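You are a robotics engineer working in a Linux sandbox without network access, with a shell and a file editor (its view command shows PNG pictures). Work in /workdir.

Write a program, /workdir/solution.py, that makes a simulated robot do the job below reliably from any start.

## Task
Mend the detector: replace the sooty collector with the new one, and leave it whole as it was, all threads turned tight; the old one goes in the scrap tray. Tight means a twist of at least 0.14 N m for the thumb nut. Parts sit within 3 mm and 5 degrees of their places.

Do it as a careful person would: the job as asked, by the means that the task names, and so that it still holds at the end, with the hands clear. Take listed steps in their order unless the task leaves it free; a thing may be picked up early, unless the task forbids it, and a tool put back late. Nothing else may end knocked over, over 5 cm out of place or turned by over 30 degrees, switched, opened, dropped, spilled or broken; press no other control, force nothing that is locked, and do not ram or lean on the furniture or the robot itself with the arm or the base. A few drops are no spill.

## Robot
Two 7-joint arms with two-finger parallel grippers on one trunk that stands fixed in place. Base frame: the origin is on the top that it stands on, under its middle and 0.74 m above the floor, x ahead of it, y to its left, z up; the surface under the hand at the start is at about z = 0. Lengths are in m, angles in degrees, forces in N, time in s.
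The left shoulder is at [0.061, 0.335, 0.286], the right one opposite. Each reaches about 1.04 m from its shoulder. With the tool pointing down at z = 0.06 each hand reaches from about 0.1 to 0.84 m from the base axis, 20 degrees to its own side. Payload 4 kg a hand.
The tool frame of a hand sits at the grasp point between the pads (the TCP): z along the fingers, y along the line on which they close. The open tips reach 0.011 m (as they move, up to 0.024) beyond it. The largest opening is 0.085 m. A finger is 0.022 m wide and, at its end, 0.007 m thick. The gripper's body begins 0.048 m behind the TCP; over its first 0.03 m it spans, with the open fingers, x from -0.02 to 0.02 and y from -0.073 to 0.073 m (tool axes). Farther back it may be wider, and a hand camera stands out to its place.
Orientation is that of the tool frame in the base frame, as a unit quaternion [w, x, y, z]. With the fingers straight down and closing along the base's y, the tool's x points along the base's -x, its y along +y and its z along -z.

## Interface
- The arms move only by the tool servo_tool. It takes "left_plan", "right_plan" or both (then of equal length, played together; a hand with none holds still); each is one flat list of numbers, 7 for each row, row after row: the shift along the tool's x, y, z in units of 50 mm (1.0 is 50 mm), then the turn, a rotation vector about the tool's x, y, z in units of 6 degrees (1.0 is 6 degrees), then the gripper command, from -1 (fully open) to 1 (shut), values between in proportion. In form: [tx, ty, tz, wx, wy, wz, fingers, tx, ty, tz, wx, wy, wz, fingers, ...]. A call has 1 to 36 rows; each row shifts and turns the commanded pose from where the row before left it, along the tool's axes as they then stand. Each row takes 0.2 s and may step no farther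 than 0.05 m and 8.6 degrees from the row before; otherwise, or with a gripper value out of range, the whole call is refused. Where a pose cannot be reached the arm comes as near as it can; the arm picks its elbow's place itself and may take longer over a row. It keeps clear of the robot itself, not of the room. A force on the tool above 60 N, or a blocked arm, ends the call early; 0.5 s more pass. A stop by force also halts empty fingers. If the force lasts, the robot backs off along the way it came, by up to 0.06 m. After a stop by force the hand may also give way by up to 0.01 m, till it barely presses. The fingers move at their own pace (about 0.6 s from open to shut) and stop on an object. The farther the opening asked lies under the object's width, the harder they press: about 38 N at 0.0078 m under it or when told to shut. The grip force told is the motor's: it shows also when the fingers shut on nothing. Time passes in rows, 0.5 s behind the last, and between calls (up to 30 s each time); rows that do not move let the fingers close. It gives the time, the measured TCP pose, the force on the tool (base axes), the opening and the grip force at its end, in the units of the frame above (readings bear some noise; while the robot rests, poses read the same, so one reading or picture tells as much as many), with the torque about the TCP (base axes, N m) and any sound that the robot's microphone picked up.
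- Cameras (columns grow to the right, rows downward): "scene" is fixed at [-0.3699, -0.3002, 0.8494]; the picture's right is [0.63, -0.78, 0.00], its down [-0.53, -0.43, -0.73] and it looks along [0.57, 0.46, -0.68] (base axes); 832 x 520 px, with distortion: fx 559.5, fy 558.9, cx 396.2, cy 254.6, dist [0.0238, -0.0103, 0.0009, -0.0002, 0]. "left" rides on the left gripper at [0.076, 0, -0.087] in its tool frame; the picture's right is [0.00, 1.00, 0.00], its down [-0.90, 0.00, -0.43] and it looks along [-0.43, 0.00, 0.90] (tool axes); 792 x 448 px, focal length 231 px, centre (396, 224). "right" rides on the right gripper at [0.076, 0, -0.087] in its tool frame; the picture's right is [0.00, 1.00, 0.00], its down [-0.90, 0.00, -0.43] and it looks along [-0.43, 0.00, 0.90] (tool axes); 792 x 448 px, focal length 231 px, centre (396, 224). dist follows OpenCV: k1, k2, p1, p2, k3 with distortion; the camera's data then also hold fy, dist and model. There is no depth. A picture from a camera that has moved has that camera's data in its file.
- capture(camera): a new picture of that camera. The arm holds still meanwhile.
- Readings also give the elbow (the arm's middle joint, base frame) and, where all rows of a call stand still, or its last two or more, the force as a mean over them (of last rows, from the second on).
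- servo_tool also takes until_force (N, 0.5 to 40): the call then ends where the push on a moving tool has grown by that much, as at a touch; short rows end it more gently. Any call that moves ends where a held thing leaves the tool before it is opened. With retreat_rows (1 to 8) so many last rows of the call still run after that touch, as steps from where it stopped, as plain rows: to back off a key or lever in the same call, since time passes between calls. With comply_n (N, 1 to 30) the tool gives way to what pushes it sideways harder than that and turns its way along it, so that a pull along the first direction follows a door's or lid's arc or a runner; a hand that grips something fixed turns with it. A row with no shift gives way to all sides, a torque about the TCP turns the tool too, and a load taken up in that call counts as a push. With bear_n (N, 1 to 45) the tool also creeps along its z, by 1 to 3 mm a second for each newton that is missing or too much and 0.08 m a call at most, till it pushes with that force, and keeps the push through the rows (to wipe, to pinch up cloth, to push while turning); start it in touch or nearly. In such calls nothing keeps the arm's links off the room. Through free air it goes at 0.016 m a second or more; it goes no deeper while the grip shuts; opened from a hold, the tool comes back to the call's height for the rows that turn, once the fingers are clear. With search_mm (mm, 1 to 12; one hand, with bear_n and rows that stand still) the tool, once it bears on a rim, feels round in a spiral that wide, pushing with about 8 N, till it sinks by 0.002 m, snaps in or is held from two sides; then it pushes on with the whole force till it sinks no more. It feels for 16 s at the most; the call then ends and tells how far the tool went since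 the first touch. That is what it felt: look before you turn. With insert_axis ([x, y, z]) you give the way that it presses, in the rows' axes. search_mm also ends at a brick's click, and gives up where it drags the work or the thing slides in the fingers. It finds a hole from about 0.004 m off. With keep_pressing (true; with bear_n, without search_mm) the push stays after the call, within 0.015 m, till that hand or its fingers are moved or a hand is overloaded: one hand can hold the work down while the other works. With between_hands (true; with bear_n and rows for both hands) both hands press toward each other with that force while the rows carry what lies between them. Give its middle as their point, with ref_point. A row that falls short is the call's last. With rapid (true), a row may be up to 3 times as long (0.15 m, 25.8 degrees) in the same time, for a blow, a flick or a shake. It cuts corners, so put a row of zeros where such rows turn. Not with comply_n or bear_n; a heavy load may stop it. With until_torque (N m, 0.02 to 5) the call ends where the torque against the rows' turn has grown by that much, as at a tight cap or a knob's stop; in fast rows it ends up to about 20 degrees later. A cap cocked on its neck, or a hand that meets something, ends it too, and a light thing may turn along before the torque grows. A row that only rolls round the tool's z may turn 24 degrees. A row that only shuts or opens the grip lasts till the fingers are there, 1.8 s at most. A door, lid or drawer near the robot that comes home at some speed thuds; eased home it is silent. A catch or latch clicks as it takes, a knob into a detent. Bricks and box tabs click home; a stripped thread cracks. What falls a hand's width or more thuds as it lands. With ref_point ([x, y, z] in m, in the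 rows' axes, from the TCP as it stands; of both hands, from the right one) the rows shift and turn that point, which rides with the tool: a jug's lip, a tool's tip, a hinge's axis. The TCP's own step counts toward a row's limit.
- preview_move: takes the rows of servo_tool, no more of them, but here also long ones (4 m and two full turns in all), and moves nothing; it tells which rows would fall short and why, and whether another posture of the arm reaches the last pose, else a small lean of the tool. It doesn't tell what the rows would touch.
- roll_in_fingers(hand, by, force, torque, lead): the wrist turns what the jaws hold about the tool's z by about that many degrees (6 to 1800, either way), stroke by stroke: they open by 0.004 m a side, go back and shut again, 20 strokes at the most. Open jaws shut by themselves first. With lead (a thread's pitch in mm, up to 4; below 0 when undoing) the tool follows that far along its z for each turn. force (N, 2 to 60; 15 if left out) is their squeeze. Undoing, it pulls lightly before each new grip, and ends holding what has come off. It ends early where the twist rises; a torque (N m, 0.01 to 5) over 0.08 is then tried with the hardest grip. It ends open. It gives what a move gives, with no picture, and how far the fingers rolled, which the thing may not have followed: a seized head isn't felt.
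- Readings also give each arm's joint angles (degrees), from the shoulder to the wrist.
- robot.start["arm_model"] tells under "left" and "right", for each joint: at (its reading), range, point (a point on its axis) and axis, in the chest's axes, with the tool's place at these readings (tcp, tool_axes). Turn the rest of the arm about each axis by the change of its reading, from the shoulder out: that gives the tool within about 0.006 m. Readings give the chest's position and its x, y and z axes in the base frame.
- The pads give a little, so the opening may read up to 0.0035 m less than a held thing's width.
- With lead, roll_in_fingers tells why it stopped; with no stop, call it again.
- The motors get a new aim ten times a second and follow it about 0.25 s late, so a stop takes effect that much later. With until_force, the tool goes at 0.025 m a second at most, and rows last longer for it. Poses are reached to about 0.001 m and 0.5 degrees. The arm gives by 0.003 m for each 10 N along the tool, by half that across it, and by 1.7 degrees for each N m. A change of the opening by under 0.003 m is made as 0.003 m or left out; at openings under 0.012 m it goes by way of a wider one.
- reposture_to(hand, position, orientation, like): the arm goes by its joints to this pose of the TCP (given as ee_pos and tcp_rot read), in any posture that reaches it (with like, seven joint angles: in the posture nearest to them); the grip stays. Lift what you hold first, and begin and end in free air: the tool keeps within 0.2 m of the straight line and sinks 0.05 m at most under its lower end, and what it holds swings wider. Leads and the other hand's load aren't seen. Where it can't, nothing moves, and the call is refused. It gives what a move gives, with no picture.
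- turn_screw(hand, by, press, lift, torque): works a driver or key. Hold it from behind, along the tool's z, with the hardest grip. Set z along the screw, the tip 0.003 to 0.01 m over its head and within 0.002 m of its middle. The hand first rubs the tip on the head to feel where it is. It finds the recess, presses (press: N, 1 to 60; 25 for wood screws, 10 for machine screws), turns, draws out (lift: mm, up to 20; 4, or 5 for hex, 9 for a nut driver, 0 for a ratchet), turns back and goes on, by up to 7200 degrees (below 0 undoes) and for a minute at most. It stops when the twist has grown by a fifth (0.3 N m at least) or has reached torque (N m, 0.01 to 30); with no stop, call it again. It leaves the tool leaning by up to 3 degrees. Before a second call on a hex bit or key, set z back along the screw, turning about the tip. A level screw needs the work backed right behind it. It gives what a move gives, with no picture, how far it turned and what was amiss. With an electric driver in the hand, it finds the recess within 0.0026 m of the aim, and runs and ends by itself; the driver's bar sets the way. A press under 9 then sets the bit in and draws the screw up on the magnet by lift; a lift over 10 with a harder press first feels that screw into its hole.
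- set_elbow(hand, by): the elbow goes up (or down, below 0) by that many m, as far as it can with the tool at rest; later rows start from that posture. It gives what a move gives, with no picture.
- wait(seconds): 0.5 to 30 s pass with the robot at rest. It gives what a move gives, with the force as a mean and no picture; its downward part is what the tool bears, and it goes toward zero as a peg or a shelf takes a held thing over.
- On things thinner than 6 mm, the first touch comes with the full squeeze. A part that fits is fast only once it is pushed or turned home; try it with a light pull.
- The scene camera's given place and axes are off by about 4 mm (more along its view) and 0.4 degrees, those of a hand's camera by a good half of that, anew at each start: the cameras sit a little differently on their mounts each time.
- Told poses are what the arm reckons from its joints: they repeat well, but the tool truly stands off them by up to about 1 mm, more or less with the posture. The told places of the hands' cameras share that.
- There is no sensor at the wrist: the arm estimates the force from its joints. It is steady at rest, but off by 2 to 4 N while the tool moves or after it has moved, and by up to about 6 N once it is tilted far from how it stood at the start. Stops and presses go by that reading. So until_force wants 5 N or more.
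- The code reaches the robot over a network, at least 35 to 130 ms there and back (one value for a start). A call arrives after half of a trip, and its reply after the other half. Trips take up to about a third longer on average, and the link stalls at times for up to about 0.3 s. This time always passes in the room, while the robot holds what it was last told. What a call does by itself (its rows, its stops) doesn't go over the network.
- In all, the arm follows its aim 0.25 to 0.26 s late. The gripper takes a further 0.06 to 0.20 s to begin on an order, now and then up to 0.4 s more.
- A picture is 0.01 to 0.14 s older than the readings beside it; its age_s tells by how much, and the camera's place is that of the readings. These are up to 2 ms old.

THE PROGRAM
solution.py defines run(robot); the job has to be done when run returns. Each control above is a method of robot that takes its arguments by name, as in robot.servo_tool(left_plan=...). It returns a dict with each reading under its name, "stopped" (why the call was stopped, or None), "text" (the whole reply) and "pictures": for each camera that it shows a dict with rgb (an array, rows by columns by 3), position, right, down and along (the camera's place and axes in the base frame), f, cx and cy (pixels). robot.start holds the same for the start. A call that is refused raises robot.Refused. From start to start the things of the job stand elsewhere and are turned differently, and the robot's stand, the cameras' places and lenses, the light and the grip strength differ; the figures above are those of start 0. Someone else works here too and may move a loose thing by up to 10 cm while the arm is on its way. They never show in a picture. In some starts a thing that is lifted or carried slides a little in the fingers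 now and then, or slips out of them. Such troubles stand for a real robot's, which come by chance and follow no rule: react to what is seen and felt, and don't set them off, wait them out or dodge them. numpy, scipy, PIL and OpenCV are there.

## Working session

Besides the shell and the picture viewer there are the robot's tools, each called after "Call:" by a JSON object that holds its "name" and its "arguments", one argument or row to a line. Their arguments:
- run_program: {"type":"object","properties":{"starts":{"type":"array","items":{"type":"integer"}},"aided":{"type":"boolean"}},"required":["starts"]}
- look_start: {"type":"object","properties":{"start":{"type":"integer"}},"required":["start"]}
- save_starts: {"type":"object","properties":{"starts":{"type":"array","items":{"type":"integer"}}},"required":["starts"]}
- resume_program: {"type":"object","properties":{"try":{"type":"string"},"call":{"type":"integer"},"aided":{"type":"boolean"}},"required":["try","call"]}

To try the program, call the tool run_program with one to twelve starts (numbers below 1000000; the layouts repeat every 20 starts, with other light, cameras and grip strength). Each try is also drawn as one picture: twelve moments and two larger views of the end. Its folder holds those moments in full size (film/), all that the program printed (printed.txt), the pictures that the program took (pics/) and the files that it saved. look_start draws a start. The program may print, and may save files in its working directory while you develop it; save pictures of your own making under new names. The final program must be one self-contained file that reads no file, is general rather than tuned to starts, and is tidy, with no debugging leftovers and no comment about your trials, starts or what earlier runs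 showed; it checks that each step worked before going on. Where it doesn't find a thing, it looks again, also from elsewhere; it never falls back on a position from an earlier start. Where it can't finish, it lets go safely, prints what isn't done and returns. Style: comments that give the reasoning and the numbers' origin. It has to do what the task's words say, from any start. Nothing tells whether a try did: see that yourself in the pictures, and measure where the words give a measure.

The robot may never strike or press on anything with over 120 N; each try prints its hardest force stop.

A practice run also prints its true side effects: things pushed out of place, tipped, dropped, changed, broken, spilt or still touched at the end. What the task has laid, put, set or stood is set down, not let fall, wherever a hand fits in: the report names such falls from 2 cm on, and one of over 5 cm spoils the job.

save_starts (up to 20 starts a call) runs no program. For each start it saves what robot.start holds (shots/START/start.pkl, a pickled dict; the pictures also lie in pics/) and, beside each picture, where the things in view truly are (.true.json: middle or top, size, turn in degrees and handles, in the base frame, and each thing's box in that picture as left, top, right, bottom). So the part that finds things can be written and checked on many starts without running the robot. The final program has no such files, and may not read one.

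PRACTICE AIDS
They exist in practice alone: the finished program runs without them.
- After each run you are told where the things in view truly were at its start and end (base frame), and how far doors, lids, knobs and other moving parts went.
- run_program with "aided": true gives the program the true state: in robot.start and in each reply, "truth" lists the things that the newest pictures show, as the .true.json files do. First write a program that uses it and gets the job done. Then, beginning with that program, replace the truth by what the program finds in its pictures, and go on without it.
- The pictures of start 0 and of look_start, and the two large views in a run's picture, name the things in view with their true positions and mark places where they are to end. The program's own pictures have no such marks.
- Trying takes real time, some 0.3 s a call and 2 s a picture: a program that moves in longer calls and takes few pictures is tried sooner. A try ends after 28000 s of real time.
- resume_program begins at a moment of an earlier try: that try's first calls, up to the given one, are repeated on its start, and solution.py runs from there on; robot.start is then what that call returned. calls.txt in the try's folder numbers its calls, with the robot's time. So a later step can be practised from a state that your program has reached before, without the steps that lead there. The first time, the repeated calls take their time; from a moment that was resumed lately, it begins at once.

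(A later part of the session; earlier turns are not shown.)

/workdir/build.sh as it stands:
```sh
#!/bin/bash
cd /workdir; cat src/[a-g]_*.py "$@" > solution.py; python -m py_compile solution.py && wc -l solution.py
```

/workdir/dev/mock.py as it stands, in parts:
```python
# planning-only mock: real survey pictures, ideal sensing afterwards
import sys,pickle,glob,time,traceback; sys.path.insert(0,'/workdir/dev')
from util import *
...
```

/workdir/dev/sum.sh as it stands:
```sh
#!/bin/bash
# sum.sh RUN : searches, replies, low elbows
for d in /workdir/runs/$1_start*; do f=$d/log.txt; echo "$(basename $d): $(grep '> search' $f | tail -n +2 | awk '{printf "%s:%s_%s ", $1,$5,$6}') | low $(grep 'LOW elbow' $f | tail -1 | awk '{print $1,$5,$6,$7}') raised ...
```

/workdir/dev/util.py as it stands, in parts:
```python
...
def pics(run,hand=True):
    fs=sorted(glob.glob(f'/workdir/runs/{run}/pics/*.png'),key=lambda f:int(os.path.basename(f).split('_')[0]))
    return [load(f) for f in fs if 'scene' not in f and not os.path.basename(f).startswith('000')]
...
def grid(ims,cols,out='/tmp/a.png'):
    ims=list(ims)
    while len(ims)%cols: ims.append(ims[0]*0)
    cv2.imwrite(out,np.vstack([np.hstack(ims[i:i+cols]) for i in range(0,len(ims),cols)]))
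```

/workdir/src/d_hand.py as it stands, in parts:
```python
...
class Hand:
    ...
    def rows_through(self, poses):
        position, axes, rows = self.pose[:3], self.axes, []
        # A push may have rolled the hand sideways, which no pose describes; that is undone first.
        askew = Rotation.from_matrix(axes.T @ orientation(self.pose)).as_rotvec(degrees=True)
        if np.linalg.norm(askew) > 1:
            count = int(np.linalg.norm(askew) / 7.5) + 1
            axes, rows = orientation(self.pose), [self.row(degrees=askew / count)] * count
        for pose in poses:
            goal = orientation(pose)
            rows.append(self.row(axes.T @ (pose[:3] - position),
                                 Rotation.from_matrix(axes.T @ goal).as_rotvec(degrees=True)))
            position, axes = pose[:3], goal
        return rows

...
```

Call:
{"name": "run_program", "arguments": {
  "starts": [300,301,302,303,305,306,307,310,312,315,316,319]
}}

```text
start 300: the program ran to its end; ended at 1080 s after 602 calls; force stops 0; side effects: none; picture: runs/046_start300/film.png
truly, at the start (base frame, m): new collector middle [0.115, 0.047, 0.022], turned -99.0 degrees; detector chimney middle [0.138, 0.135, 0.083], turned -90.0 degrees; clamp plate middle [0.138, 0.135, 0.085], turned -90.0 degrees; thumb nut middle [0.138, 0.185, 0.097], turned -90.0 degrees; thumb nut middle [0.138, 0.085, 0.097], turned -90.0 degrees; scrap tray top [0.118, -0.165, 0.004], turned -90.0 degrees; leaflet middle [0.392, 0.1, 0.133], turned -102.0 degrees
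truly, at the end (base frame, m): detector chimney middle [0.138, 0.136, 0.083], turned -90.0 degrees; clamp plate middle [0.139, 0.136, 0.085], turned -90.0 degrees; thumb nut middle [0.138, 0.185, 0.097], turned -73.0 degrees; thumb nut middle [0.138, 0.085, 0.097], turned -34.0 degrees; sooty collector middle [0.119, -0.137, 0.026], turned -89.0 degrees; scrap tray top [0.118, -0.165, 0.004], turned -90.0 degrees; scrap tray middle [0.118, -0.165, 0.013], turned -90.0 degrees; leaflet middle [0.392, 0.1, 0.133], turned -102.0 degrees
The collector is replaced, both nuts are tight and the old collector is in the tray.

start 301: the program ran to its end; ended at 1195 s after 775 calls; force stops 0; side effects: none; picture: runs/046_start301/film.png
truly, at the start (base frame, m): new collector middle [0.115, 0.117, 0.022], turned -140.0 degrees; detector chimney middle [0.038, 0.135, 0.083], turned -90.0 degrees; clamp plate middle [0.038, 0.135, 0.085], turned -90.0 degrees; thumb nut middle [0.038, 0.185, 0.097], turned -90.0 degrees; thumb nut middle [0.038, 0.085, 0.097], turned -90.0 degrees; leaflet middle [0.309, 0.256, 0.133], turned -93.0 degrees
truly, at the end (base frame, m): new collector middle [0.038, 0.135, 0.07], turned -140.0 degrees; detector chimney middle [0.038, 0.136, 0.083], turned -91.0 degrees; clamp plate middle [0.038, 0.136, 0.085], turned -91.0 degrees; thumb nut middle [0.038, 0.185, 0.097], turned -4.0 degrees; thumb nut middle [0.038, 0.085, 0.097], turned -75.0 degrees; sooty collector middle [0.016, -0.135, 0.026], turned -30.0 degrees; scrap tray top [0.018, -0.165, 0.004], turned -90.0 degrees; scrap tray middle [0.018, -0.165, 0.013], turned -90.0 degrees
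The collector is replaced, both nuts are tight and the old collector is in the tray.

start 302: the program ran to its end; ended at 1079 s after 616 calls; force stops 0; side effects: none; picture: runs/046_start302/film.png
truly, at the start (base frame, m): new collector middle [0.182, -0.018, 0.022], turned 170.0 degrees; detector chimney middle [0.138, 0.135, 0.083], turned -90.0 degrees; clamp plate middle [0.138, 0.135, 0.085], turned -90.0 degrees; thumb nut middle [0.138, 0.185, 0.097], turned -90.0 degrees; thumb nut middle [0.138, 0.085, 0.097], turned -90.0 degrees; scrap tray top [0.118, -0.165, 0.004], turned -90.0 degrees; leaflet middle [0.337, 0.163, 0.133], turned -86.0 degrees; scrap tray middle [0.118, -0.165, 0.013], turned -90.0 degrees
truly, at the end (base frame, m): detector chimney middle [0.138, 0.136, 0.083], turned -90.0 degrees; clamp plate middle [0.139, 0.136, 0.085], turned -90.0 degrees; thumb nut middle [0.138, 0.185, 0.097], turned -74.0 degrees; thumb nut middle [0.138, 0.085, 0.097], turned -17.0 degrees; sooty collector middle [0.116, -0.137, 0.026], turned -90.0 degrees; scrap tray top [0.118, -0.165, 0.004], turned -90.0 degrees; scrap tray middle [0.118, -0.165, 0.013], turned -90.0 degrees; leaflet middle [0.337, 0.163, 0.133], turned -86.0 degrees
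The collector is replaced, both nuts are tight and the old collector is in the tray.

start 303: the program ran to its end; ended at 1018 s after 568 calls; force stops 0; side effects: none; picture: runs/046_start303/film.png
truly, at the start (base frame, m): new collector middle [0.258, -0.018, 0.022], turned 24.0 degrees; detector chimney middle [0.138, 0.135, 0.083], turned -90.0 degrees; clamp plate middle [0.138, 0.135, 0.085], turned -90.0 degrees; thumb nut middle [0.138, 0.185, 0.097], turned -90.0 degrees; thumb nut middle [0.138, 0.085, 0.097], turned -90.0 degrees; scrap tray top [0.118, -0.165, 0.004], turned -90.0 degrees; leaflet middle [0.377, 0.252, 0.133], turned -93.0 degrees
truly, at the end (base frame, m): new collector middle [0.138, 0.136, 0.07], turned 24.0 degrees; detector chimney middle [0.138, 0.136, 0.083], turned -90.0 degrees; clamp plate middle [0.139, 0.136, 0.085], turned -90.0 degrees; thumb nut middle [0.138, 0.185, 0.097], turned -68.0 degrees; thumb nut middle [0.138, 0.085, 0.097], turned -41.0 degrees; sooty collector middle [0.119, -0.138, 0.026], turned -29.0 degrees; scrap tray top [0.118, -0.165, 0.004], turned -90.0 degrees; scrap tray middle [0.118, -0.165, 0.013], turned -90.0 degrees
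The collector is replaced, both nuts are tight and the old collector is in the tray.

start 305: the program ran to its end; ended at 1050 s after 603 calls; force stops 0; side effects: none; picture: runs/046_start305/film.png
truly, at the start (base frame, m): new collector middle [0.056, -0.145, 0.022], turned 26.0 degrees; detector chimney middle [0.138, 0.085, 0.083], turned -90.0 degrees; clamp plate middle [0.138, 0.085, 0.085], turned -90.0 degrees; thumb nut middle [0.138, 0.135, 0.097], turned -90.0 degrees; thumb nut middle [0.138, 0.035, 0.097], turned -90.0 degrees; scrap tray top [0.184, -0.058, 0.004], turned -179.0 degrees; leaflet middle [0.456, 0.03, 0.133], turned -100.0 degrees; scrap tray middle [0.184, -0.058, 0.013], turned -179.0 degrees
truly, at the end (base frame, m): new collector middle [0.138, 0.085, 0.07], turned 26.0 degrees; detector chimney middle [0.138, 0.085, 0.083], turned -90.0 degrees; clamp plate middle [0.139, 0.086, 0.085], turned -90.0 degrees; thumb nut middle [0.138, 0.135, 0.097], turned -64.0 degrees; thumb nut middle [0.138, 0.035, 0.097], turned -53.0 degrees; sooty collector middle [0.183, -0.061, 0.026], turned -90.0 degrees; scrap tray top [0.184, -0.058, 0.004], turned -179.0 degrees; scrap tray middle [0.184, -0.058, 0.013], turned -179.0 degrees; leaflet middle [0.456, 0.03, 0.133], turned -100.0 degrees
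The collector is replaced, both nuts are tight and the old collector is in the tray.

start 306: the program ran to its end; ended at 1182 s after 655 calls; force stops 0; side effects: none; picture: runs/046_start306/film.png
truly, at the start (base frame, m): new collector middle [0.091, -0.031, 0.022], turned -75.0 degrees; detector chimney middle [0.138, 0.135, 0.083], turned -90.0 degrees; clamp plate middle [0.138, 0.135, 0.085], turned -90.0 degrees; thumb nut middle [0.138, 0.185, 0.097], turned -90.0 degrees; thumb nut middle [0.138, 0.085, 0.097], turned -90.0 degrees; scrap tray top [0.118, -0.165, 0.004], turned -90.0 degrees; leaflet middle [0.304, 0.086, 0.133], turned -86.0 degrees
truly, at the end (base frame, m): detector chimney middle [0.138, 0.136, 0.083], turned -90.0 degrees; clamp plate middle [0.138, 0.136, 0.085], turned -91.0 degrees; thumb nut middle [0.138, 0.185, 0.097], turned -114.0 degrees; thumb nut middle [0.138, 0.085, 0.097], turned -54.0 degrees; sooty collector middle [0.118, -0.137, 0.026], turned -105.0 degrees; scrap tray top [0.118, -0.165, 0.004], turned -90.0 degrees; scrap tray middle [0.118, -0.165, 0.013], turned -90.0 degrees; leaflet middle [0.304, 0.086, 0.133], turned -86.0 degrees
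The collector is replaced, both nuts are tight and the old collector is in the tray.

start 307: the program ran to its end; ended at 1271 s after 818 calls; force stops 0; side effects: none; picture: runs/046_start307/film.png
truly, at the start (base frame, m): new collector middle [0.017, 0.235, 0.022], turned -124.0 degrees; detector chimney middle [0.138, 0.135, 0.083], turned -90.0 degrees; clamp plate middle [0.138, 0.135, 0.085], turned -90.0 degrees; thumb nut middle [0.138, 0.185, 0.097], turned -90.0 degrees; thumb nut middle [0.138, 0.085, 0.097], turned -90.0 degrees; leaflet middle [0.372, 0.019, 0.133], turned -84.0 degrees; scrap tray middle [0.118, -0.165, 0.013], turned -90.0 degrees
truly, at the end (base frame, m): detector chimney middle [0.138, 0.136, 0.083], turned 103.0 degrees; clamp plate middle [0.138, 0.136, 0.085], turned -90.0 degrees; thumb nut middle [0.242, 0.283, 0.007], turned 31.0 degrees; thumb nut middle [0.138, 0.085, 0.097], turned -27.0 degrees; sooty collector middle [0.117, -0.137, 0.026], turned -89.0 degrees; leaflet middle [0.372, 0.019, 0.133], turned -84.0 degrees
Stopped while screwing on the second nut: zero-size array to reduction operation maximum which has no identity.
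Not done: screwing on the second nut; tightening the first nut; checking the scrap tray.

start 310: the program ran to its end; ended at 1337 s after 919 calls; force stops 0; side effects: none; picture: runs/046_start310/film.png
truly, at the start (base frame, m): new collector middle [0.045, -0.105, 0.022], turned 128.0 degrees; detector chimney middle [0.138, 0.185, 0.083], turned -90.0 degrees; clamp plate middle [0.138, 0.185, 0.085], turned -90.0 degrees; thumb nut middle [0.138, 0.235, 0.097], turned -90.0 degrees; thumb nut middle [0.138, 0.135, 0.097], turned -90.0 degrees; scrap tray top [0.181, -0.021, 0.004], turned -95.0 degrees; leaflet middle [0.42, 0.073, 0.133], turned -87.0 degrees; scrap tray middle [0.181, -0.021, 0.013], turned -95.0 degrees
truly, at the end (base frame, m): detector chimney middle [0.138, 0.186, 0.083], turned -90.0 degrees; clamp plate middle [0.138, 0.185, 0.085], turned -91.0 degrees; thumb nut middle [0.138, 0.235, 0.097], turned -109.0 degrees; thumb nut middle [0.138, 0.135, 0.097], turned -11.0 degrees; sooty collector middle [0.18, -0.022, 0.026], turned -90.0 degrees; scrap tray top [0.181, -0.021, 0.004], turned -95.0 degrees; scrap tray middle [0.181, -0.021, 0.013], turned -95.0 degrees; leaflet middle [0.42, 0.073, 0.133], turned -87.0 degrees
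Stopped while tightening the first nut: there is no room to turn a thumb nut.
Not done: tightening the first nut; checking the scrap tray.

start 312: the program ran to its end; ended at 1105 s after 593 calls; force stops 0; side effects: none; picture: runs/046_start312/film.png
truly, at the start (base frame, m): new collector middle [0.066, 0.241, 0.022], turned -53.0 degrees; detector chimney middle [0.138, 0.135, 0.083], turned -90.0 degrees; clamp plate middle [0.138, 0.135, 0.085], turned -90.0 degrees; thumb nut middle [0.138, 0.185, 0.097], turned -90.0 degrees; thumb nut middle [0.138, 0.085, 0.097], turned -90.0 degrees; scrap tray top [0.174, -0.056, 0.004], turned 145.0 degrees; leaflet middle [0.464, 0.118, 0.133], turned -101.0 degrees; scrap tray middle [0.174, -0.056, 0.013], turned 145.0 degrees
truly, at the end (base frame, m): detector chimney middle [0.138, 0.135, 0.083], turned -89.0 degrees; clamp plate middle [0.138, 0.134, 0.085], turned -91.0 degrees; thumb nut middle [0.138, 0.185, 0.097], turned -65.0 degrees; thumb nut middle [0.138, 0.085, 0.097], turned 7.0 degrees; sooty collector middle [0.174, -0.058, 0.026], turned -90.0 degrees; scrap tray top [0.174, -0.056, 0.004], turned 145.0 degrees; scrap tray middle [0.174, -0.056, 0.013], turned 145.0 degrees; leaflet middle [0.464, 0.118, 0.133], turned -101.0 degrees
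The collector is replaced, both nuts are tight and the old collector is in the tray.

start 315: the program ran to its end; ended at 1396 s after 884 calls; force stops 0; side effects: none; picture: runs/046_start315/film.png
truly, at the start (base frame, m): new collector middle [0.162, 0.089, 0.022], turned 103.0 degrees; detector chimney middle [0.038, 0.135, 0.083], turned -90.0 degrees; clamp plate middle [0.038, 0.135, 0.085], turned -90.0 degrees; thumb nut middle [0.038, 0.185, 0.097], turned -90.0 degrees; thumb nut middle [0.038, 0.085, 0.097], turned -90.0 degrees; scrap tray top [0.018, -0.165, 0.004], turned -90.0 degrees; leaflet middle [0.346, 0.171, 0.133], turned -107.0 degrees
truly, at the end (base frame, m): new collector middle [0.038, 0.136, 0.07], turned -17.0 degrees; detector chimney middle [0.038, 0.136, 0.083], turned -90.0 degrees; clamp plate middle [0.038, 0.136, 0.085], turned -91.0 degrees; thumb nut middle [0.038, 0.185, 0.097], turned -7.0 degrees; thumb nut middle [0.038, 0.085, 0.097], turned -106.0 degrees; sooty collector middle [0.02, -0.137, 0.026], turned -30.0 degrees; scrap tray top [0.018, -0.165, 0.004], turned -90.0 degrees; scrap tray middle [0.018, -0.165, 0.013], turned -90.0 degrees; leaflet middle [0.346, 0.171, 0.133], turned -107.0 degrees
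The collector is replaced, both nuts are tight and the old collector is in the tray.

start 316: the program ran to its end; ended at 1221 s after 859 calls; force stops 2, the hardest at 68 N; side effects: none; picture: runs/046_start316/film.png
truly, at the start (base frame, m): new collector middle [0.158, -0.009, 0.022], turned 64.0 degrees; detector chimney middle [0.138, 0.185, 0.083], turned -90.0 degrees; clamp plate middle [0.138, 0.185, 0.085], turned -90.0 degrees; thumb nut middle [0.138, 0.135, 0.097], turned -90.0 degrees; scrap tray top [0.118, -0.115, 0.004], turned -90.0 degrees; leaflet middle [0.359, 0.214, 0.133], turned -101.0 degrees; scrap tray middle [0.118, -0.115, 0.013], turned -90.0 degrees
truly, at the end (base frame, m): insulator ring middle [0.138, 0.185, 0.049], turned -91.0 degrees; new collector middle [0.138, 0.185, 0.07], turned 64.0 degrees; insulator ring middle [0.138, 0.185, 0.066], turned -90.0 degrees; detector chimney middle [0.139, 0.045, 0.033], turned 170.0 degrees; clamp plate middle [0.138, 0.045, 0.035], turned 180.0 degrees; thumb nut middle [0.227, 0.317, 0.007], turned -147.0 degrees; thumb nut middle [0.05, 0.172, 0.007], turned 27.0 degrees; sooty collector middle [0.114, -0.09, 0.026], turned 1.0 degrees; scrap tray top [0.118, -0.115, 0.004], turned -90.0 degrees; scrap tray middle [0.118, -0.115, 0.013], turned -90.0 degrees; leaflet middle [0.359, 0.214, 0.133], turned -101.0 degrees
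Stopped while fitting the clamp plate: could not keep hold of the clamp plate.
Not done: fitting the clamp plate; screwing on the first nut; screwing on the second nut; tightening the first nut; checking the scrap tray.

start 319: the program ran to its end; ended at 1170 s after 688 calls; force stops 0; side effects: none; picture: runs/046_start319/film.png
truly, at the start (base frame, m): new collector middle [0.148, 0.03, 0.022], turned 59.0 degrees; detector chimney middle [0.062, -0.135, 0.083], turned 90.0 degrees; clamp plate middle [0.062, -0.135, 0.085], turned 90.0 degrees; thumb nut middle [0.062, -0.185, 0.097], turned 90.0 degrees; thumb nut middle [0.062, -0.085, 0.097], turned 90.0 degrees; scrap tray top [0.082, 0.165, 0.004], turned 90.0 degrees
truly, at the end (base frame, m): detector chimney middle [0.062, -0.135, 0.083], turned 90.0 degrees; clamp plate middle [0.062, -0.135, 0.085], turned 89.0 degrees; thumb nut middle [0.062, -0.185, 0.097], turned 70.0 degrees; thumb nut middle [0.062, -0.085, 0.097], turned -166.0 degrees; sooty collector middle [0.08, 0.139, 0.026], turned 31.0 degrees; scrap tray top [0.082, 0.165, 0.004], turned 90.0 degrees; scrap tray middle [0.082, 0.165, 0.013], turned 90.0 degrees; leaflet middle [-0.239, -0.089, 0.133], turned 93.0 degrees
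The collector is replaced, both nuts are tight and the old collector is in the tray.
```

View /workdir/runs/046_start316/film.png

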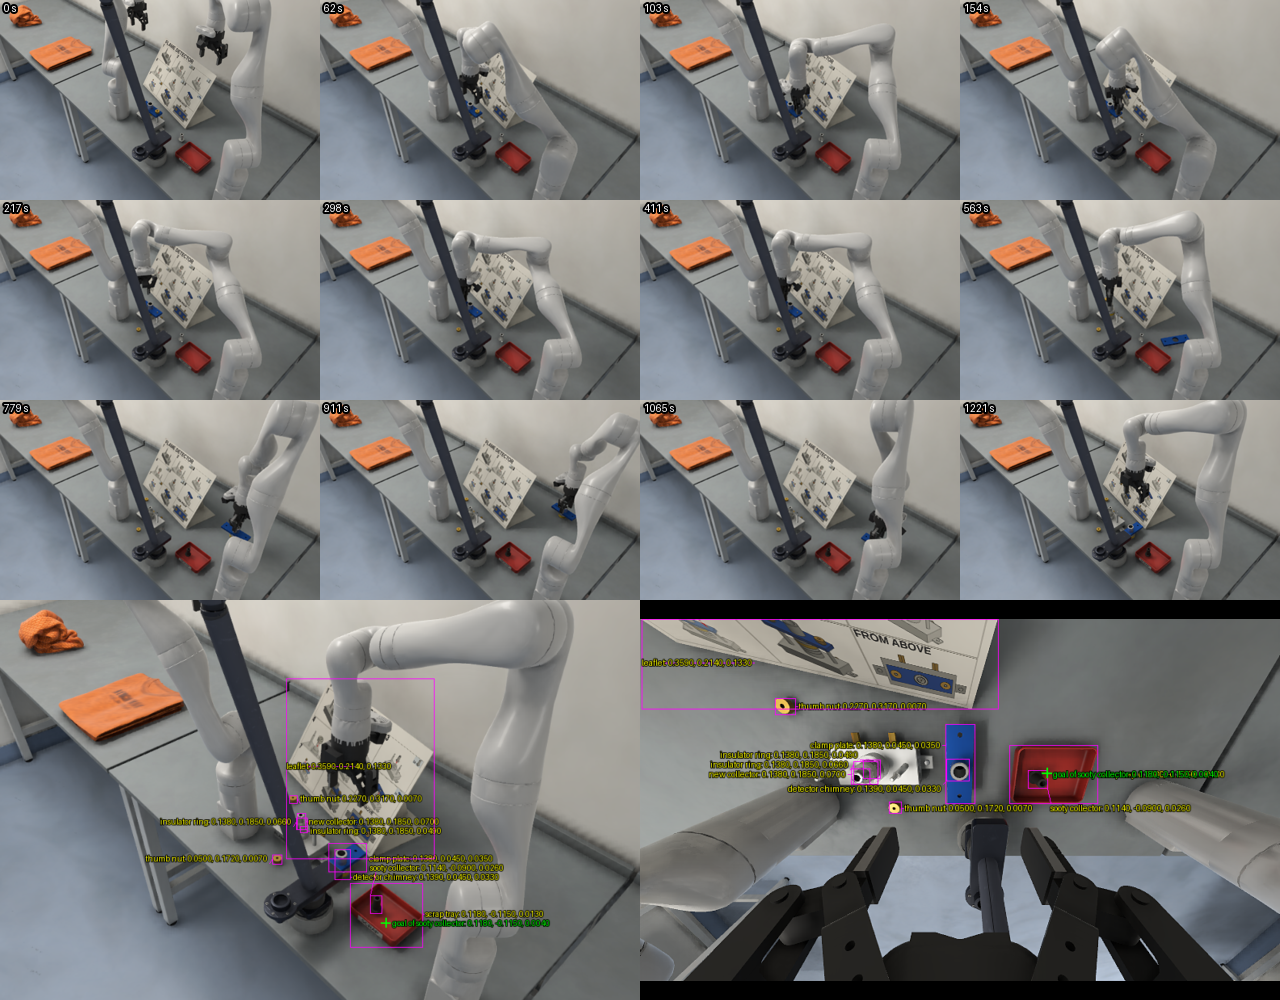

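```bash
cd /workdir; for r in 307 310 316; do echo $r $(ls runs/046_start$r/pics/*.png | wc -l); done; ls runs/046_start316/pics | head -4; cat dev/util.py | head -40; awk '{print $4}' runs/046_start310/calls.txt | tail -130 | uniq -c | tail -12
```

```text
307 73
310 58
316 95
000_left.json
000_left.png
000_right.json
000_right.png
import glob,json,os,re,cv2,numpy as np
def load(f):
    d=json.load(open(f[:-4]+'.json')); d['rgb']=cv2.imread(f)[:,:,::-1].copy(); d['file']=f; return d
def pics(run,hand=True):
    fs=sorted(glob.glob(f'/workdir/runs/{run}/pics/*.png'),key=lambda f:int(os.path.basename(f).split('_')[0]))
    return [load(f) for f in fs if 'scene' not in f and not os.path.basename(f).startswith('000')]
DET={s:(0.138,0.135) for s in range(20)}
DET.update({1:(0.038,0.135),15:(0.038,0.135),5:(0.138,0.085),13:(0.138,0.085),10:(0.138,0.185),16:(0.138,0.185),19:(0.062,-0.135)})
NEW=dict(enumerate([(.115,.047),(.115,.117),(.182,-.018),(.258,-.018),(.281,.146),(.056,-.145),(.091,-.031),(.017,.235),(.231,.239),(.145,.011),(.045,-.105),(.271,.095),(.066,.241),(.084,.199),(.174,.26),(.162,.089),(.158,-.009),(.261,.187),(.087,.068),(.148,.03)]))
LEAF={0:(0.392,0.1,-102),1:(0.309,0.256,-93),2:(0.337,0.163,-86),3:(0.377,0.252,-93),4:(0.441,0.111,-96),5:(0.456,0.03,-100),6:(0.304,0.086,-86),7:(0.372,0.019,-84),8:(0.442,0.056,-105),9:(0.45,0.164,-81),10:(0.42,0.073,-87),11:(0.455,0.137,-94),12:(0.464,0.118,-101),13:(0.446,0.186,-84),14:(0.343,0.192,-91),15:(0.346,0.171,-107),16:(0.359,0.214,-101),17:(0.456,0.194,-104),18:(0.426,0.1,-84),19:(-0.239,-0.089,93)}
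def grid(ims,cols,out='/tmp/a.png'):
    ims=list(ims)
    while len(ims)%cols: ims.append(ims[0]*0)
    cv2.imwrite(out,np.vstack([np.hstack(ims[i:i+cols]) for i in range(0,len(ims),cols)]))
     10 servo_tool
      1 wait
      1 capture
      2 servo_tool
    114 preview_move
      2 servo_tool
```

```bash
cd /workdir; cat > /tmp/sheet.py <<'E'
import sys; sys.path.insert(0,'/workdir/dev')
from util import *
run=sys.argv[1]; a,b=int(sys.argv[2]),int(sys.argv[3]); step=int(sys.argv[4]) if len(sys.argv)>4 else 1
caps=[l.split() for l in open(f'/workdir/runs/{run}/calls.txt') if 'capture' in l]
P=pics(run); ims=[]
for i in range(a,min(b,len(P)),step):
    im=P[i]['rgb'][20:300,206:586,::-1].copy(); im=cv2.resize(im,(266,196))
    cv2.putText(im,f"{i} c{caps[i][0]} t{caps[i][1][:-2]}",(3,14),0,0.45,(0,255,255),1); cv2.putText(im,str(np.round(P[i]['position'],2).tolist()),(3,190),0,0.4,(0,255,255),1); ims.append(im)
grid(ims,6)
E
python /tmp/sheet.py 046_start316 28 64
```

```text
(no output)
```

View /tmp/a.png

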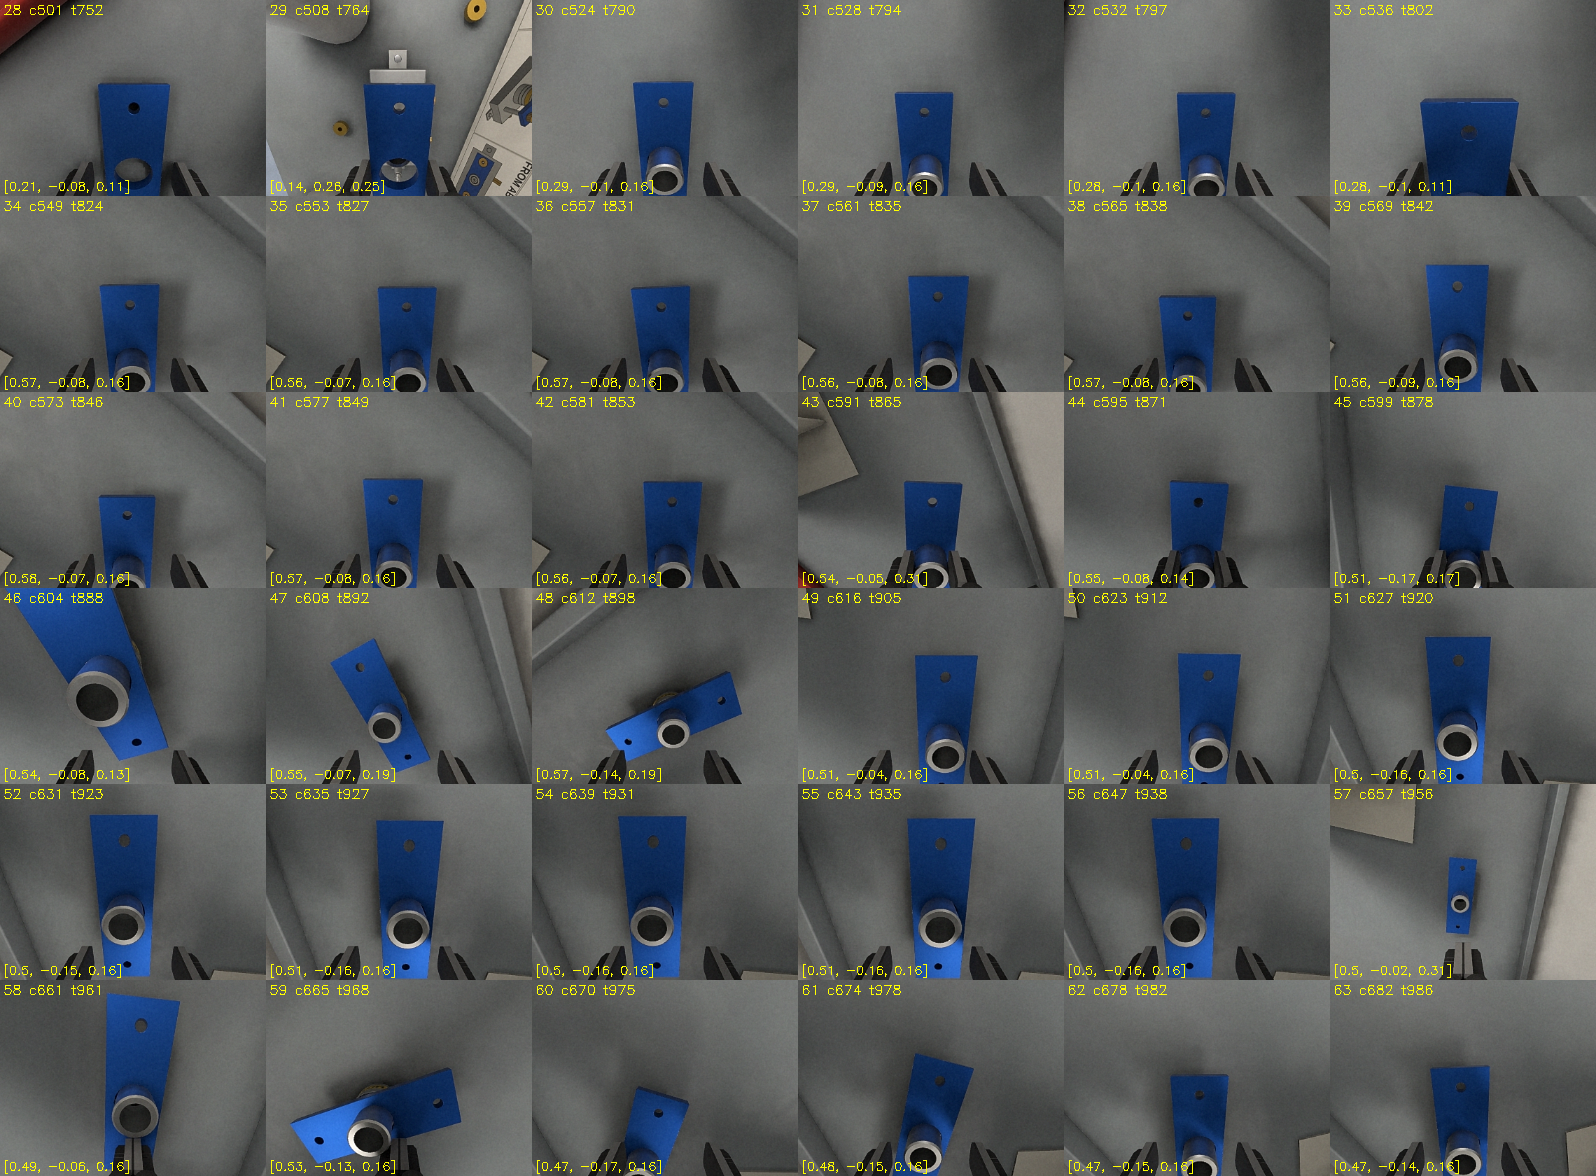

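```bash
cd /workdir; sed -n 503,524p runs/046_start316/calls.txt | tr '\n' ';'; ./build.sh dev/shim.py
```

```text
503 755.1 s wait;504 756.4 s servo_tool;505 757.1 s preview_move;506 763.1 s servo_tool;507 764.1 s wait;508 764.2 s capture;509 765.2 s servo_tool;510 766.2 s servo_tool;511 768.9 s servo_tool;512 770.0 s servo_tool;513 771.4 s preview_move;514 779.2 s servo_tool;515 780.8 s servo_tool;516 780.8 s preview_move;517 783.4 s servo_tool;518 784.3 s servo_tool;519 785.4 s servo_tool;520 786.6 s servo_tool;521 787.3 s preview_move;522 789.1 s servo_tool;523 790.1 s wait;524 790.2 s capture;1988 solution.py
```

Call:
{"name": "run_program", "arguments": {
  "starts": [307,310,316,315],
  "aided": true
}}

```text
start 307: the program ran to its end; ended at 1110 s after 646 calls; force stops 0; side effects: none; picture: runs/047_start307/film.png
truly, at the start (base frame, m): new collector middle [0.017, 0.235, 0.022], turned -124.0 degrees; detector chimney middle [0.138, 0.135, 0.083], turned -90.0 degrees; clamp plate middle [0.138, 0.135, 0.085], turned -90.0 degrees; thumb nut middle [0.138, 0.185, 0.097], turned -90.0 degrees; thumb nut middle [0.138, 0.085, 0.097], turned -90.0 degrees; leaflet middle [0.372, 0.019, 0.133], turned -84.0 degrees; scrap tray middle [0.118, -0.165, 0.013], turned -90.0 degrees
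truly, at the end (base frame, m): detector chimney middle [0.138, 0.136, 0.083], turned -91.0 degrees; clamp plate middle [0.138, 0.136, 0.085], turned -91.0 degrees; thumb nut middle [0.138, 0.185, 0.097], turned -51.0 degrees; thumb nut middle [0.138, 0.085, 0.097], turned -31.0 degrees; sooty collector middle [0.117, -0.136, 0.026], turned -18.0 degrees; scrap tray top [0.118, -0.165, 0.004], turned -90.0 degrees; scrap tray middle [0.118, -0.165, 0.013], turned -90.0 degrees; leaflet middle [0.372, 0.019, 0.133], turned -84.0 degrees
The collector is replaced, both nuts are tight and the old collector is in the tray.

start 310: the program ran to its end; ended at 1392 s after 997 calls; force stops 0; side effects: none; picture: runs/047_start310/film.png
truly, at the start (base frame, m): new collector middle [0.045, -0.105, 0.022], turned 128.0 degrees; detector chimney middle [0.138, 0.185, 0.083], turned -90.0 degrees; clamp plate middle [0.138, 0.185, 0.085], turned -90.0 degrees; thumb nut middle [0.138, 0.235, 0.097], turned -90.0 degrees; thumb nut middle [0.138, 0.135, 0.097], turned -90.0 degrees; scrap tray top [0.181, -0.021, 0.004], turned -95.0 degrees; leaflet middle [0.42, 0.073, 0.133], turned -87.0 degrees; scrap tray middle [0.181, -0.021, 0.013], turned -95.0 degrees
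truly, at the end (base frame, m): detector chimney middle [0.138, 0.185, 0.083], turned -180.0 degrees; clamp plate middle [0.139, 0.186, 0.085], turned -90.0 degrees; thumb nut middle [0.138, 0.235, 0.097], turned -99.0 degrees; thumb nut middle [0.138, 0.135, 0.097], turned 0.0 degrees; sooty collector middle [0.18, -0.02, 0.026], turned -90.0 degrees; scrap tray top [0.181, -0.021, 0.004], turned -95.0 degrees; scrap tray middle [0.181, -0.021, 0.013], turned -95.0 degrees; leaflet middle [0.42, 0.073, 0.133], turned -87.0 degrees
Stopped while tightening the first nut: there is no room to turn a thumb nut.
Not done: tightening the first nut; checking the scrap tray.

start 316: the program ran to its end; ended at 1098 s after 657 calls; force stops 0; side effects: pressed on wally- with the arm or base; picture: runs/047_start316/film.png
truly, at the start (base frame, m): new collector middle [0.158, -0.009, 0.022], turned 64.0 degrees; detector chimney middle [0.138, 0.185, 0.083], turned -90.0 degrees; clamp plate middle [0.138, 0.185, 0.085], turned -90.0 degrees; thumb nut middle [0.138, 0.135, 0.097], turned -90.0 degrees; scrap tray top [0.118, -0.115, 0.004], turned -90.0 degrees; leaflet middle [0.359, 0.214, 0.133], turned -101.0 degrees; scrap tray middle [0.118, -0.115, 0.013], turned -90.0 degrees
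truly, at the end (base frame, m): insulator ring middle [0.138, 0.185, 0.049], turned -91.0 degrees; new collector middle [0.158, -0.009, 0.022], turned 64.0 degrees; insulator ring middle [0.385, -0.098, 0.015], turned 90.0 degrees; detector chimney middle [0.338, -0.244, 0.033], turned -5.0 degrees; clamp plate middle [0.274, -0.117, 0.005], turned -30.0 degrees; thumb nut middle [0.226, 0.316, 0.007], turned -148.0 degrees; thumb nut middle [0.048, 0.174, 0.007], turned 29.0 degrees; sooty collector middle [0.388, -0.098, 0.014], turned 90.0 degrees; scrap tray top [0.118, -0.115, 0.004], turned -90.0 degrees; scrap tray middle [0.118, -0.115, 0.013], turned -90.0 degrees; leaflet middle [0.359, 0.214, 0.133], turned -101.0 degrees
Stopped while taking off the insulator ring: the arm was stopped on its way: stopped in row 4 (right hand): the arm was blocked; the commanded pose is now the measured one.
Not done: taking off the insulator ring; scrapping the sooty collector; fitting the new collector; fitting the insulator ring; fitting the chimney; fitting the clamp plate; screwing on the first nut; screwing on the second nut; tightening the first nut; checking the scrap tray.

start 315: the program ran to its end; ended at 1815 s after 1261 calls; force stops 0; side effects: none; picture: runs/047_start315/film.png
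truly, at the start (base frame, m): new collector middle [0.162, 0.089, 0.022], turned 103.0 degrees; detector chimney middle [0.038, 0.135, 0.083], turned -90.0 degrees; clamp plate middle [0.038, 0.135, 0.085], turned -90.0 degrees; thumb nut middle [0.038, 0.185, 0.097], turned -90.0 degrees; thumb nut middle [0.038, 0.085, 0.097], turned -90.0 degrees; scrap tray top [0.018, -0.165, 0.004], turned -90.0 degrees; leaflet middle [0.346, 0.171, 0.133], turned -107.0 degrees
truly, at the end (base frame, m): new collector middle [0.038, 0.136, 0.07], turned -109.0 degrees; detector chimney middle [0.038, 0.136, 0.083], turned -76.0 degrees; clamp plate middle [0.039, 0.136, 0.085], turned -90.0 degrees; thumb nut middle [0.038, 0.185, 0.097], turned 56.0 degrees; thumb nut middle [0.038, 0.085, 0.097], turned 61.0 degrees; sooty collector middle [0.019, -0.136, 0.026], turned -30.0 degrees; scrap tray top [0.018, -0.165, 0.004], turned -90.0 degrees; scrap tray middle [0.018, -0.165, 0.013], turned -90.0 degrees
The collector is replaced, both nuts are tight and the old collector is in the tray.
```

```bash
cd /workdir; dev/sum.sh 047; tail -128 runs/047_start310/log.txt | cut -c1-210 | awk 'NR<=14 || NR%25==0'; sed -n '/STEP taking off the insulator/,$p' runs/047_start316/log.txt | grep -v "= locate\|> take\|= fit" | cut -c1-190 | head -70
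```

```text
047_start307: 320:insulator_ring  | low 104 (0.313 -0.025 0.426) raised 3 | fitFalse 1 | sweeps 188 188 188 188 188 
275    reply ['right hand out of reach, approached as far as the arm can: row 1']
047_start310: 503:chimney_ 553:clamp_plate  | low 113 (0.338 -0.030 0.385) raised 0 | fitFalse 1 | sweeps 188 47 188 70 
502    reply ['stopped in row 8 (right hand): the held thing left the tool; the commanded pose is now the measured one']
552    reply ['stopped in row 1 (right hand): the held thing left the tool; the commanded pose is now the measured one']
881    reply ['right hand out of reach, approached as far as the arm can: row 2 (row 2: the arm would meet the other arm; short by 0.025 m and 0.0 deg
997    reply ['right hand out of reach, approached as far as the arm can: row 1 (row 1: the arm would meet the other arm; short by 0.005 m and 0.0 deg
047_start315: 371:new_collector  | low 443 (0.440 -0.161 0.221) raised 2 | fitFalse 2 | sweeps 94 94 23 188 47 
445    reply ['right hand out of reach, approached as far as the arm can: row 1']
047_start316: 383:chimney_ 518:insulator_ring  | low 120 (0.320 -0.017 0.395) raised 0 | fitFalse 0 | sweeps 188 47 
382    reply ['stopped in row 16 (right hand): the held thing left the tool; the commanded pose is now the measured one']
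620    reply ['the right forearm leant on something, up to 37 N', 'stopped in row 19 (right hand): the arm was blocked (forearm on something outside);
622    reply ['the right forearm leant on something, up to 72 N', 'stopped in row 6 (right hand): the arm was blocked; the commanded pose is now the m
626    reply ['the right forearm leant on something, up to 26 N']
634    reply ['the right forearm leant on something, up to 163 N', 'stopped in row 4 (right hand): the arm was blocked (forearm on something outside);
655    reply ['the right forearm leant on something, up to 18 N', 'stopped in row 4 (right hand): the arm was blocked; the commanded pose is now the m
870 t=1363     = twist 60.000 -> 59.813  21.500 (0.260 0.470 0.090) 
874 t=1371     = twist 60.000 -> 59.815  21.500 (-0.070 0.250 0.150) 
879 t=1376     = fit -> ([0.1378 0.2355 0.0900 90.0 0.0] 0.771) 
879 t=1376     stray mm 0.237 K0.0216 0.002
881    reply ['right hand out of reach, approached as far as the arm can: row 2 (row 2: the arm would meet the other arm; short by 0.025 m and 0.0 degrees)']
881 t=1378   < tighten -> True 
881 t=1378 STEP tightening the first nut
          T new c[0.139, 0.185, 0.07]y127.0t0 detec[0.138, 0.185, 0.083]y-180.0t0 clamp[0.139, 0.186, 0.085]y-90.0t0 thumb[0.138, 0.235, 0.097]y-99.0t0 thumb[0.138, 0.135, 0.097]y0.0t0 sooty[0.18, -0.02, 0.026]
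881 t=1378 > sweep [0.1379 0.1353 0.0900 90.0 0.0]
882 t=1378      preview right hand would fall short: row 1, 2 (row 1: the arm would meet the other arm; short by 0 .053 m and 0.0 degrees; another posture of the arm reaches the last pose)
883 t=1378      preview right hand would fall short: row 1, 2 (row 1: the arm would meet the other arm; short by 0 .053 m and 0.0 degrees; another posture of the arm reaches the last pose)
884 t=1378      preview right hand would fall short: row 1, 2 (row 1: the arm would meet the other arm; short by 0 .053 m and 0.0 degrees; another posture of the arm reaches the last pose)
885 t=1378      preview right hand would fall short: row 1, 2 (row 1: the arm would meet the other arm; short by 0 .053 m and 0.0 degrees; another posture of the arm reaches the last pose)
886 t=1378      preview right hand would fall short: row 1, 2 (row 1: the arm would meet the other arm; short by 0 .053 m and 0.0 degrees; another posture of the arm reaches the last pose)
897 t=1378      preview right hand would fall short: row 1, 2 (row 1: the arm would meet the other arm; short by 0 .053 m and 0.0 degrees; another posture of the arm reaches the last pose)
922 t=1378      preview right hand would fall short: row 1, 2 (row 1: the arm would meet the other arm; short by 0 .053 m and 0.0 degrees; another posture of the arm reaches the last pose)
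947 t=1378      preview right hand would fall short: row 1, 2 (row 1: the arm would meet the other arm; short by 0 .053 m and 0.0 degrees; another posture of the arm reaches the last pose)
972 t=1378      preview right hand would fall short: row 1, 2 (row 1: the arm would meet the other arm; short by 0 .053 m and 0.0 degrees; another posture of the arm reaches the last pose)
995 t=1378 > withdraw
504 t=849 STEP taking off the insulator ring
          T new c[0.158, -0.009, 0.022]y64.0t0 detec[0.338, -0.244, 0.033]y-5.0t0 clamp[0.274, -0.117, 0.005]y-30.0t0 thumb[0.048, 0.174, 0.007]y29.0t0 scrap[0.118, -0.115, 0.013]y-90.0t0
504 t=849 > carry insulator ring
511 t=858     = approach -> O(0.0 [0.1377 0.1851 0.0850 -60.5 0.0] t0 g47) 
515 t=863     = feel 0.085 -> False 84.200 
515 t=863     = reach_for -> (O(0.0 [0.1377 0.1851 0.0850 -60.5 0.0] t0 g47) False) insulator ring [0.1377 0.1851 0.0590 89.5 0.0] 
518 t=866     ! grip Lost 
518 t=866   ! take Lost 
518 t=866   > search insulator ring
518 t=866     = leads -> () 
518 t=866     > confirm insulator ring [0.1377 0.1851 0.0920 0.0 0.0]
520 t=869       = approach -> O(0.0 [0.1502 0.1635 0.1660 -60.0 0.0] t0 g0) 
524 t=875       = approach -> O(0.0 [0.1160 0.1726 0.1660 -150.0 0.0] t0 g0) 
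526 t=876       = sight -> False insulator ring [0.1377 0.1851 0.0920 0.0 0.0] 
          T insul[0.138, 0.185, 0.049]y-91.0t0 insul[0.083, 0.156, 0.015]y-27.0t90 
526 t=876     < confirm -> (False (V V)) 
526 t=876     = leads -> list8 cpu4
528 t=883     = approach -> O(0.0 [0.1160 0.1726 0.2200 -150.0 0.0] t0 g0) 
530 t=884     = leads -> ((0.298 [0.1417 0.1945 0.0786 -73.3 30.4]) (0.403 [0.1869 0.1913 0.0150 177.0 90.0]) (0.277 [0.1424 0.1970 0.0947 -70.9 35.5]) (0.322 [0.1719 0.1750 0.0150 -3.0 90.0
532 t=889     = approach -> O(0.0 [0.1783 -0.0125 0.2200 -150.0 0.0] t0 g0) 
534 t=890     = leads -> ((0.319 [0.0885 0.1619 0.0150 240.0 90.0]) (0.359 [0.2740 -0.1221 0.0000 0.0 0.0]) (0.454 [0.1427 0.1791 0.0590 0.0 0.0]) (0.247 [0.1480 0.1549 0.0300 0.0 0.0])) 
536 t=896     = approach -> O(0.0 [0.1783 0.1475 0.2200 -150.0 0.0] t0 g0) 
538 t=897     = leads -> ((0.253 [0.2711 -0.1071 0.0194 64.2 38.8]) (0.282 [0.0798 0.1496 0.0150 63.0 90.0]) (0.278 [0.2711 -0.1190 0.0039 94.0 15.0]) (0.272 [0.1830 0.1459 0.0000 0.0 0.0]))
540 t=903     = approach -> O(0.0 [0.1783 -0.1725 0.2200 -150.0 0.0] t0 g0) 
542 t=904     = leads -> ((0.398 [0.0825 0.1497 0.0150 60.0 90.0]) (0.247 [0.0791 -0.0611 0.0134 -29.0 39.0]) (0.319 [0.2918 -0.1695 0.0150 63.0 90.0]) (0.278 [0.2415 -0.1072 0.0150 240.0 90
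544 t=911     = approach -> O(0.0 [0.0583 0.1075 0.2200 -150.0 0.0] t0 g0) 
546 t=912     = leads -> ((0.287 [0.1328 0.1839 0.0782 -56.0 28.7]) (0.234 [0.1280 0.1791 0.0942 346.0 33.0]) (0.227 [0.0683 0.1377 0.0150 66.0 90.0]) (0.262 [0.2741 -0.1234 0.0106 114.0 45.
548 t=919     = approach -> O(0.0 [0.0583 -0.1325 0.2200 -150.0 0.0] t0 g0) 
550 t=920     = leads -> ((0.293 [0.0823 0.1490 0.0150 60.0 90.0]) (0.231 [0.0764 0.1385 0.0150 320.0 90.0]) (0.177 [0.0858 -0.0649 0.0108 -160.0 27.0]) (0.233 [0.1363 -0.0679 0.0190 94.0 90
552 t=927     = approach -> O(0.8 [0.2698 0.2005 0.2060 -210.0 15.0] t0 g0) 
554 t=928     = leads -> ((0.330 [0.2288 -0.0869 0.0150 149.0 90.0]) (0.231 [0.2571 0.2228 0.0150 343.0 90.0]) (0.186 [0.0718 -0.0737 0.0150 211.0 90.0]) (0.320 [0.0730 -0.0985 0.0113 177.4 
556 t=934     = approach -> O(0.0 [0.3183 -0.1475 0.2200 -210.0 0.0] t0 g0) 
558 t=936     = leads -> ((0.339 [0.2440 -0.1393 0.0150 63.0 90.0]) (0.318 [0.2330 -0.1333 0.0150 63.0 90.0]) (0.351 [0.2702 -0.1140 0.0000 0.0 0.0]) (0.253 [0.2807 -0.1611 0.0150 60.0 90.0]
560 t=943     = approach -> O(0.8 [0.2395 0.3098 0.2060 -120.0 15.0] t0 g0) 
562 t=944     = leads -> ((0.254 [0.0432 0.3943 0.0150 263.0 90.0]) (0.224 [0.3176 0.4528 0.0181 -74.6 104.9]) (0.178 [0.2849 0.3701 0.0150 337.0 90.0]) (0.271 [0.2822 0.2600 0.0150 169.0 90
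564 t=952     = approach -> O(0.0 [0.2800 -0.3550 0.2200 -270.0 0.0] t0 g0) 
566 t=953     = leads -> ((0.179 [0.3505 -0.2758 0.0082 166.0 33.0]) (0.257 [0.0769 -0.2662 0.0150 234.0 90.0]) (0.319 [0.0909 -0.2762 0.0150 234.0 90.0]) (0.165 [0.1068 -0.3794 0.0116 123.7
566 t=953     > confirm insulator ring [0.0796 0.1498 0.0150 63.0 90.0]
568 t=960       = approach -> O(0.0 [0.0577 0.1561 0.0900 -180.0 0.0] t0 g0) 
572 t=965       = approach -> O(0.6 [0.0827 0.1311 0.1200 -90.0 0.0] t0 g0) 
574 t=966       = sight -> True insulator ring [0.0802 0.1500 0.0150 60.0 90.0] 
          T insul[0.138, 0.185, 0.049]y-91.0t0 insul[0.083, 0.156, 0.015]y-27.0t90 
574 t=966     < confirm -> (True (V V)) 
575 t=968     = approach -> None 
577 t=976     = approach -> O(3.8 [0.0837 0.1561 0.0290 0.0 0.0] t90 g45 ROUGH) 
580 t=978     = sight -> True insulator ring [0.0806 0.1488 0.0150 63.0 90.0] 
          T insul[0.138, 0.185, 0.049]y-91.0t0 insul[0.083, 0.156, 0.015]y-27.0t90 
582 t=982     = feel 0.029 -> False 29.300 
582 t=982     = reach_for -> (O(3.8 [0.0837 0.1551 0.0290 3.0 0.0] t90 g45 ROUGH) False) insulator ring [0.0806 0.1488 0.0150 63.0 90.0] cpu4
584 t=985     = grip -> None 44.500 [0.0066 0.0000 0.0144] -90.232 90.000 False 
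585 t=986     = feel 0.046 -> False 46.200 
585 t=986   > park 0.000
588 t=1002     = approach -> O(4.3 [0.4984 -0.1000 0.0294 -180.0 -0.2] t0 g62) 
589 t=1004     = feel 0.014 -> True 29.400 
591 t=1006     = set_down [0.4984 -0.1000 0.0294 -180.0 -0.2] -> None [0.4980 -0.1011 0.0791 -180.1 -0.1] 
596 t=1013     = approach -> O(3.5 [0.4777 -0.1009 0.0267 -180.2 42.0] t0 g48) 
598 t=1014     = sight -> True insulator ring [0.4931 -0.1069 0.0150 57.0 90.0] 
          T insul[0.497, -0.102, 0.015]y147.0t90 
598 t=1014     > confirm insulator ring [0.4931 -0.1069 0.0150 57.0 90.0]
603 t=1022       = approach -> O(0.0 [0.4753 -0.1135 0.0900 -150.0 0.0] t0 g0) 
607 t=1028       = approach -> O(0.0 [0.5094 -0.1226 0.0900 -60.0 0.0] t0 g0) 
609 t=1029       = sight -> True insulator ring [0.4941 -0.1069 0.0150 57.0 90.0] 
          T insul[0.497, -0.102, 0.015]y147.0t90 
609 t=1029     < confirm -> (True (V V)) 
611 t=1035     = approach -> O(22.5 [0.4971 -0.1023 0.0273 -123.0 12.0] t-90 g48) 
615 t=1039     = feel 0.027 -> False 26.400 
615 t=1039     = reach_for -> (O(22.5 [0.4971 -0.1023 0.0273 -123.0 12.0] t-90 g48) False) insulator ring [0.4941 -0.1069 0.0150 57.0 90.0] cpu6
617 t=1041     = grip -> None 29.600 [-0.0074 0.0000 0.0105] 102.320 -90.000 False 
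618 t=1043     = feel 0.044 -> False 43.900 
618 t=1043   > park 0.000
```

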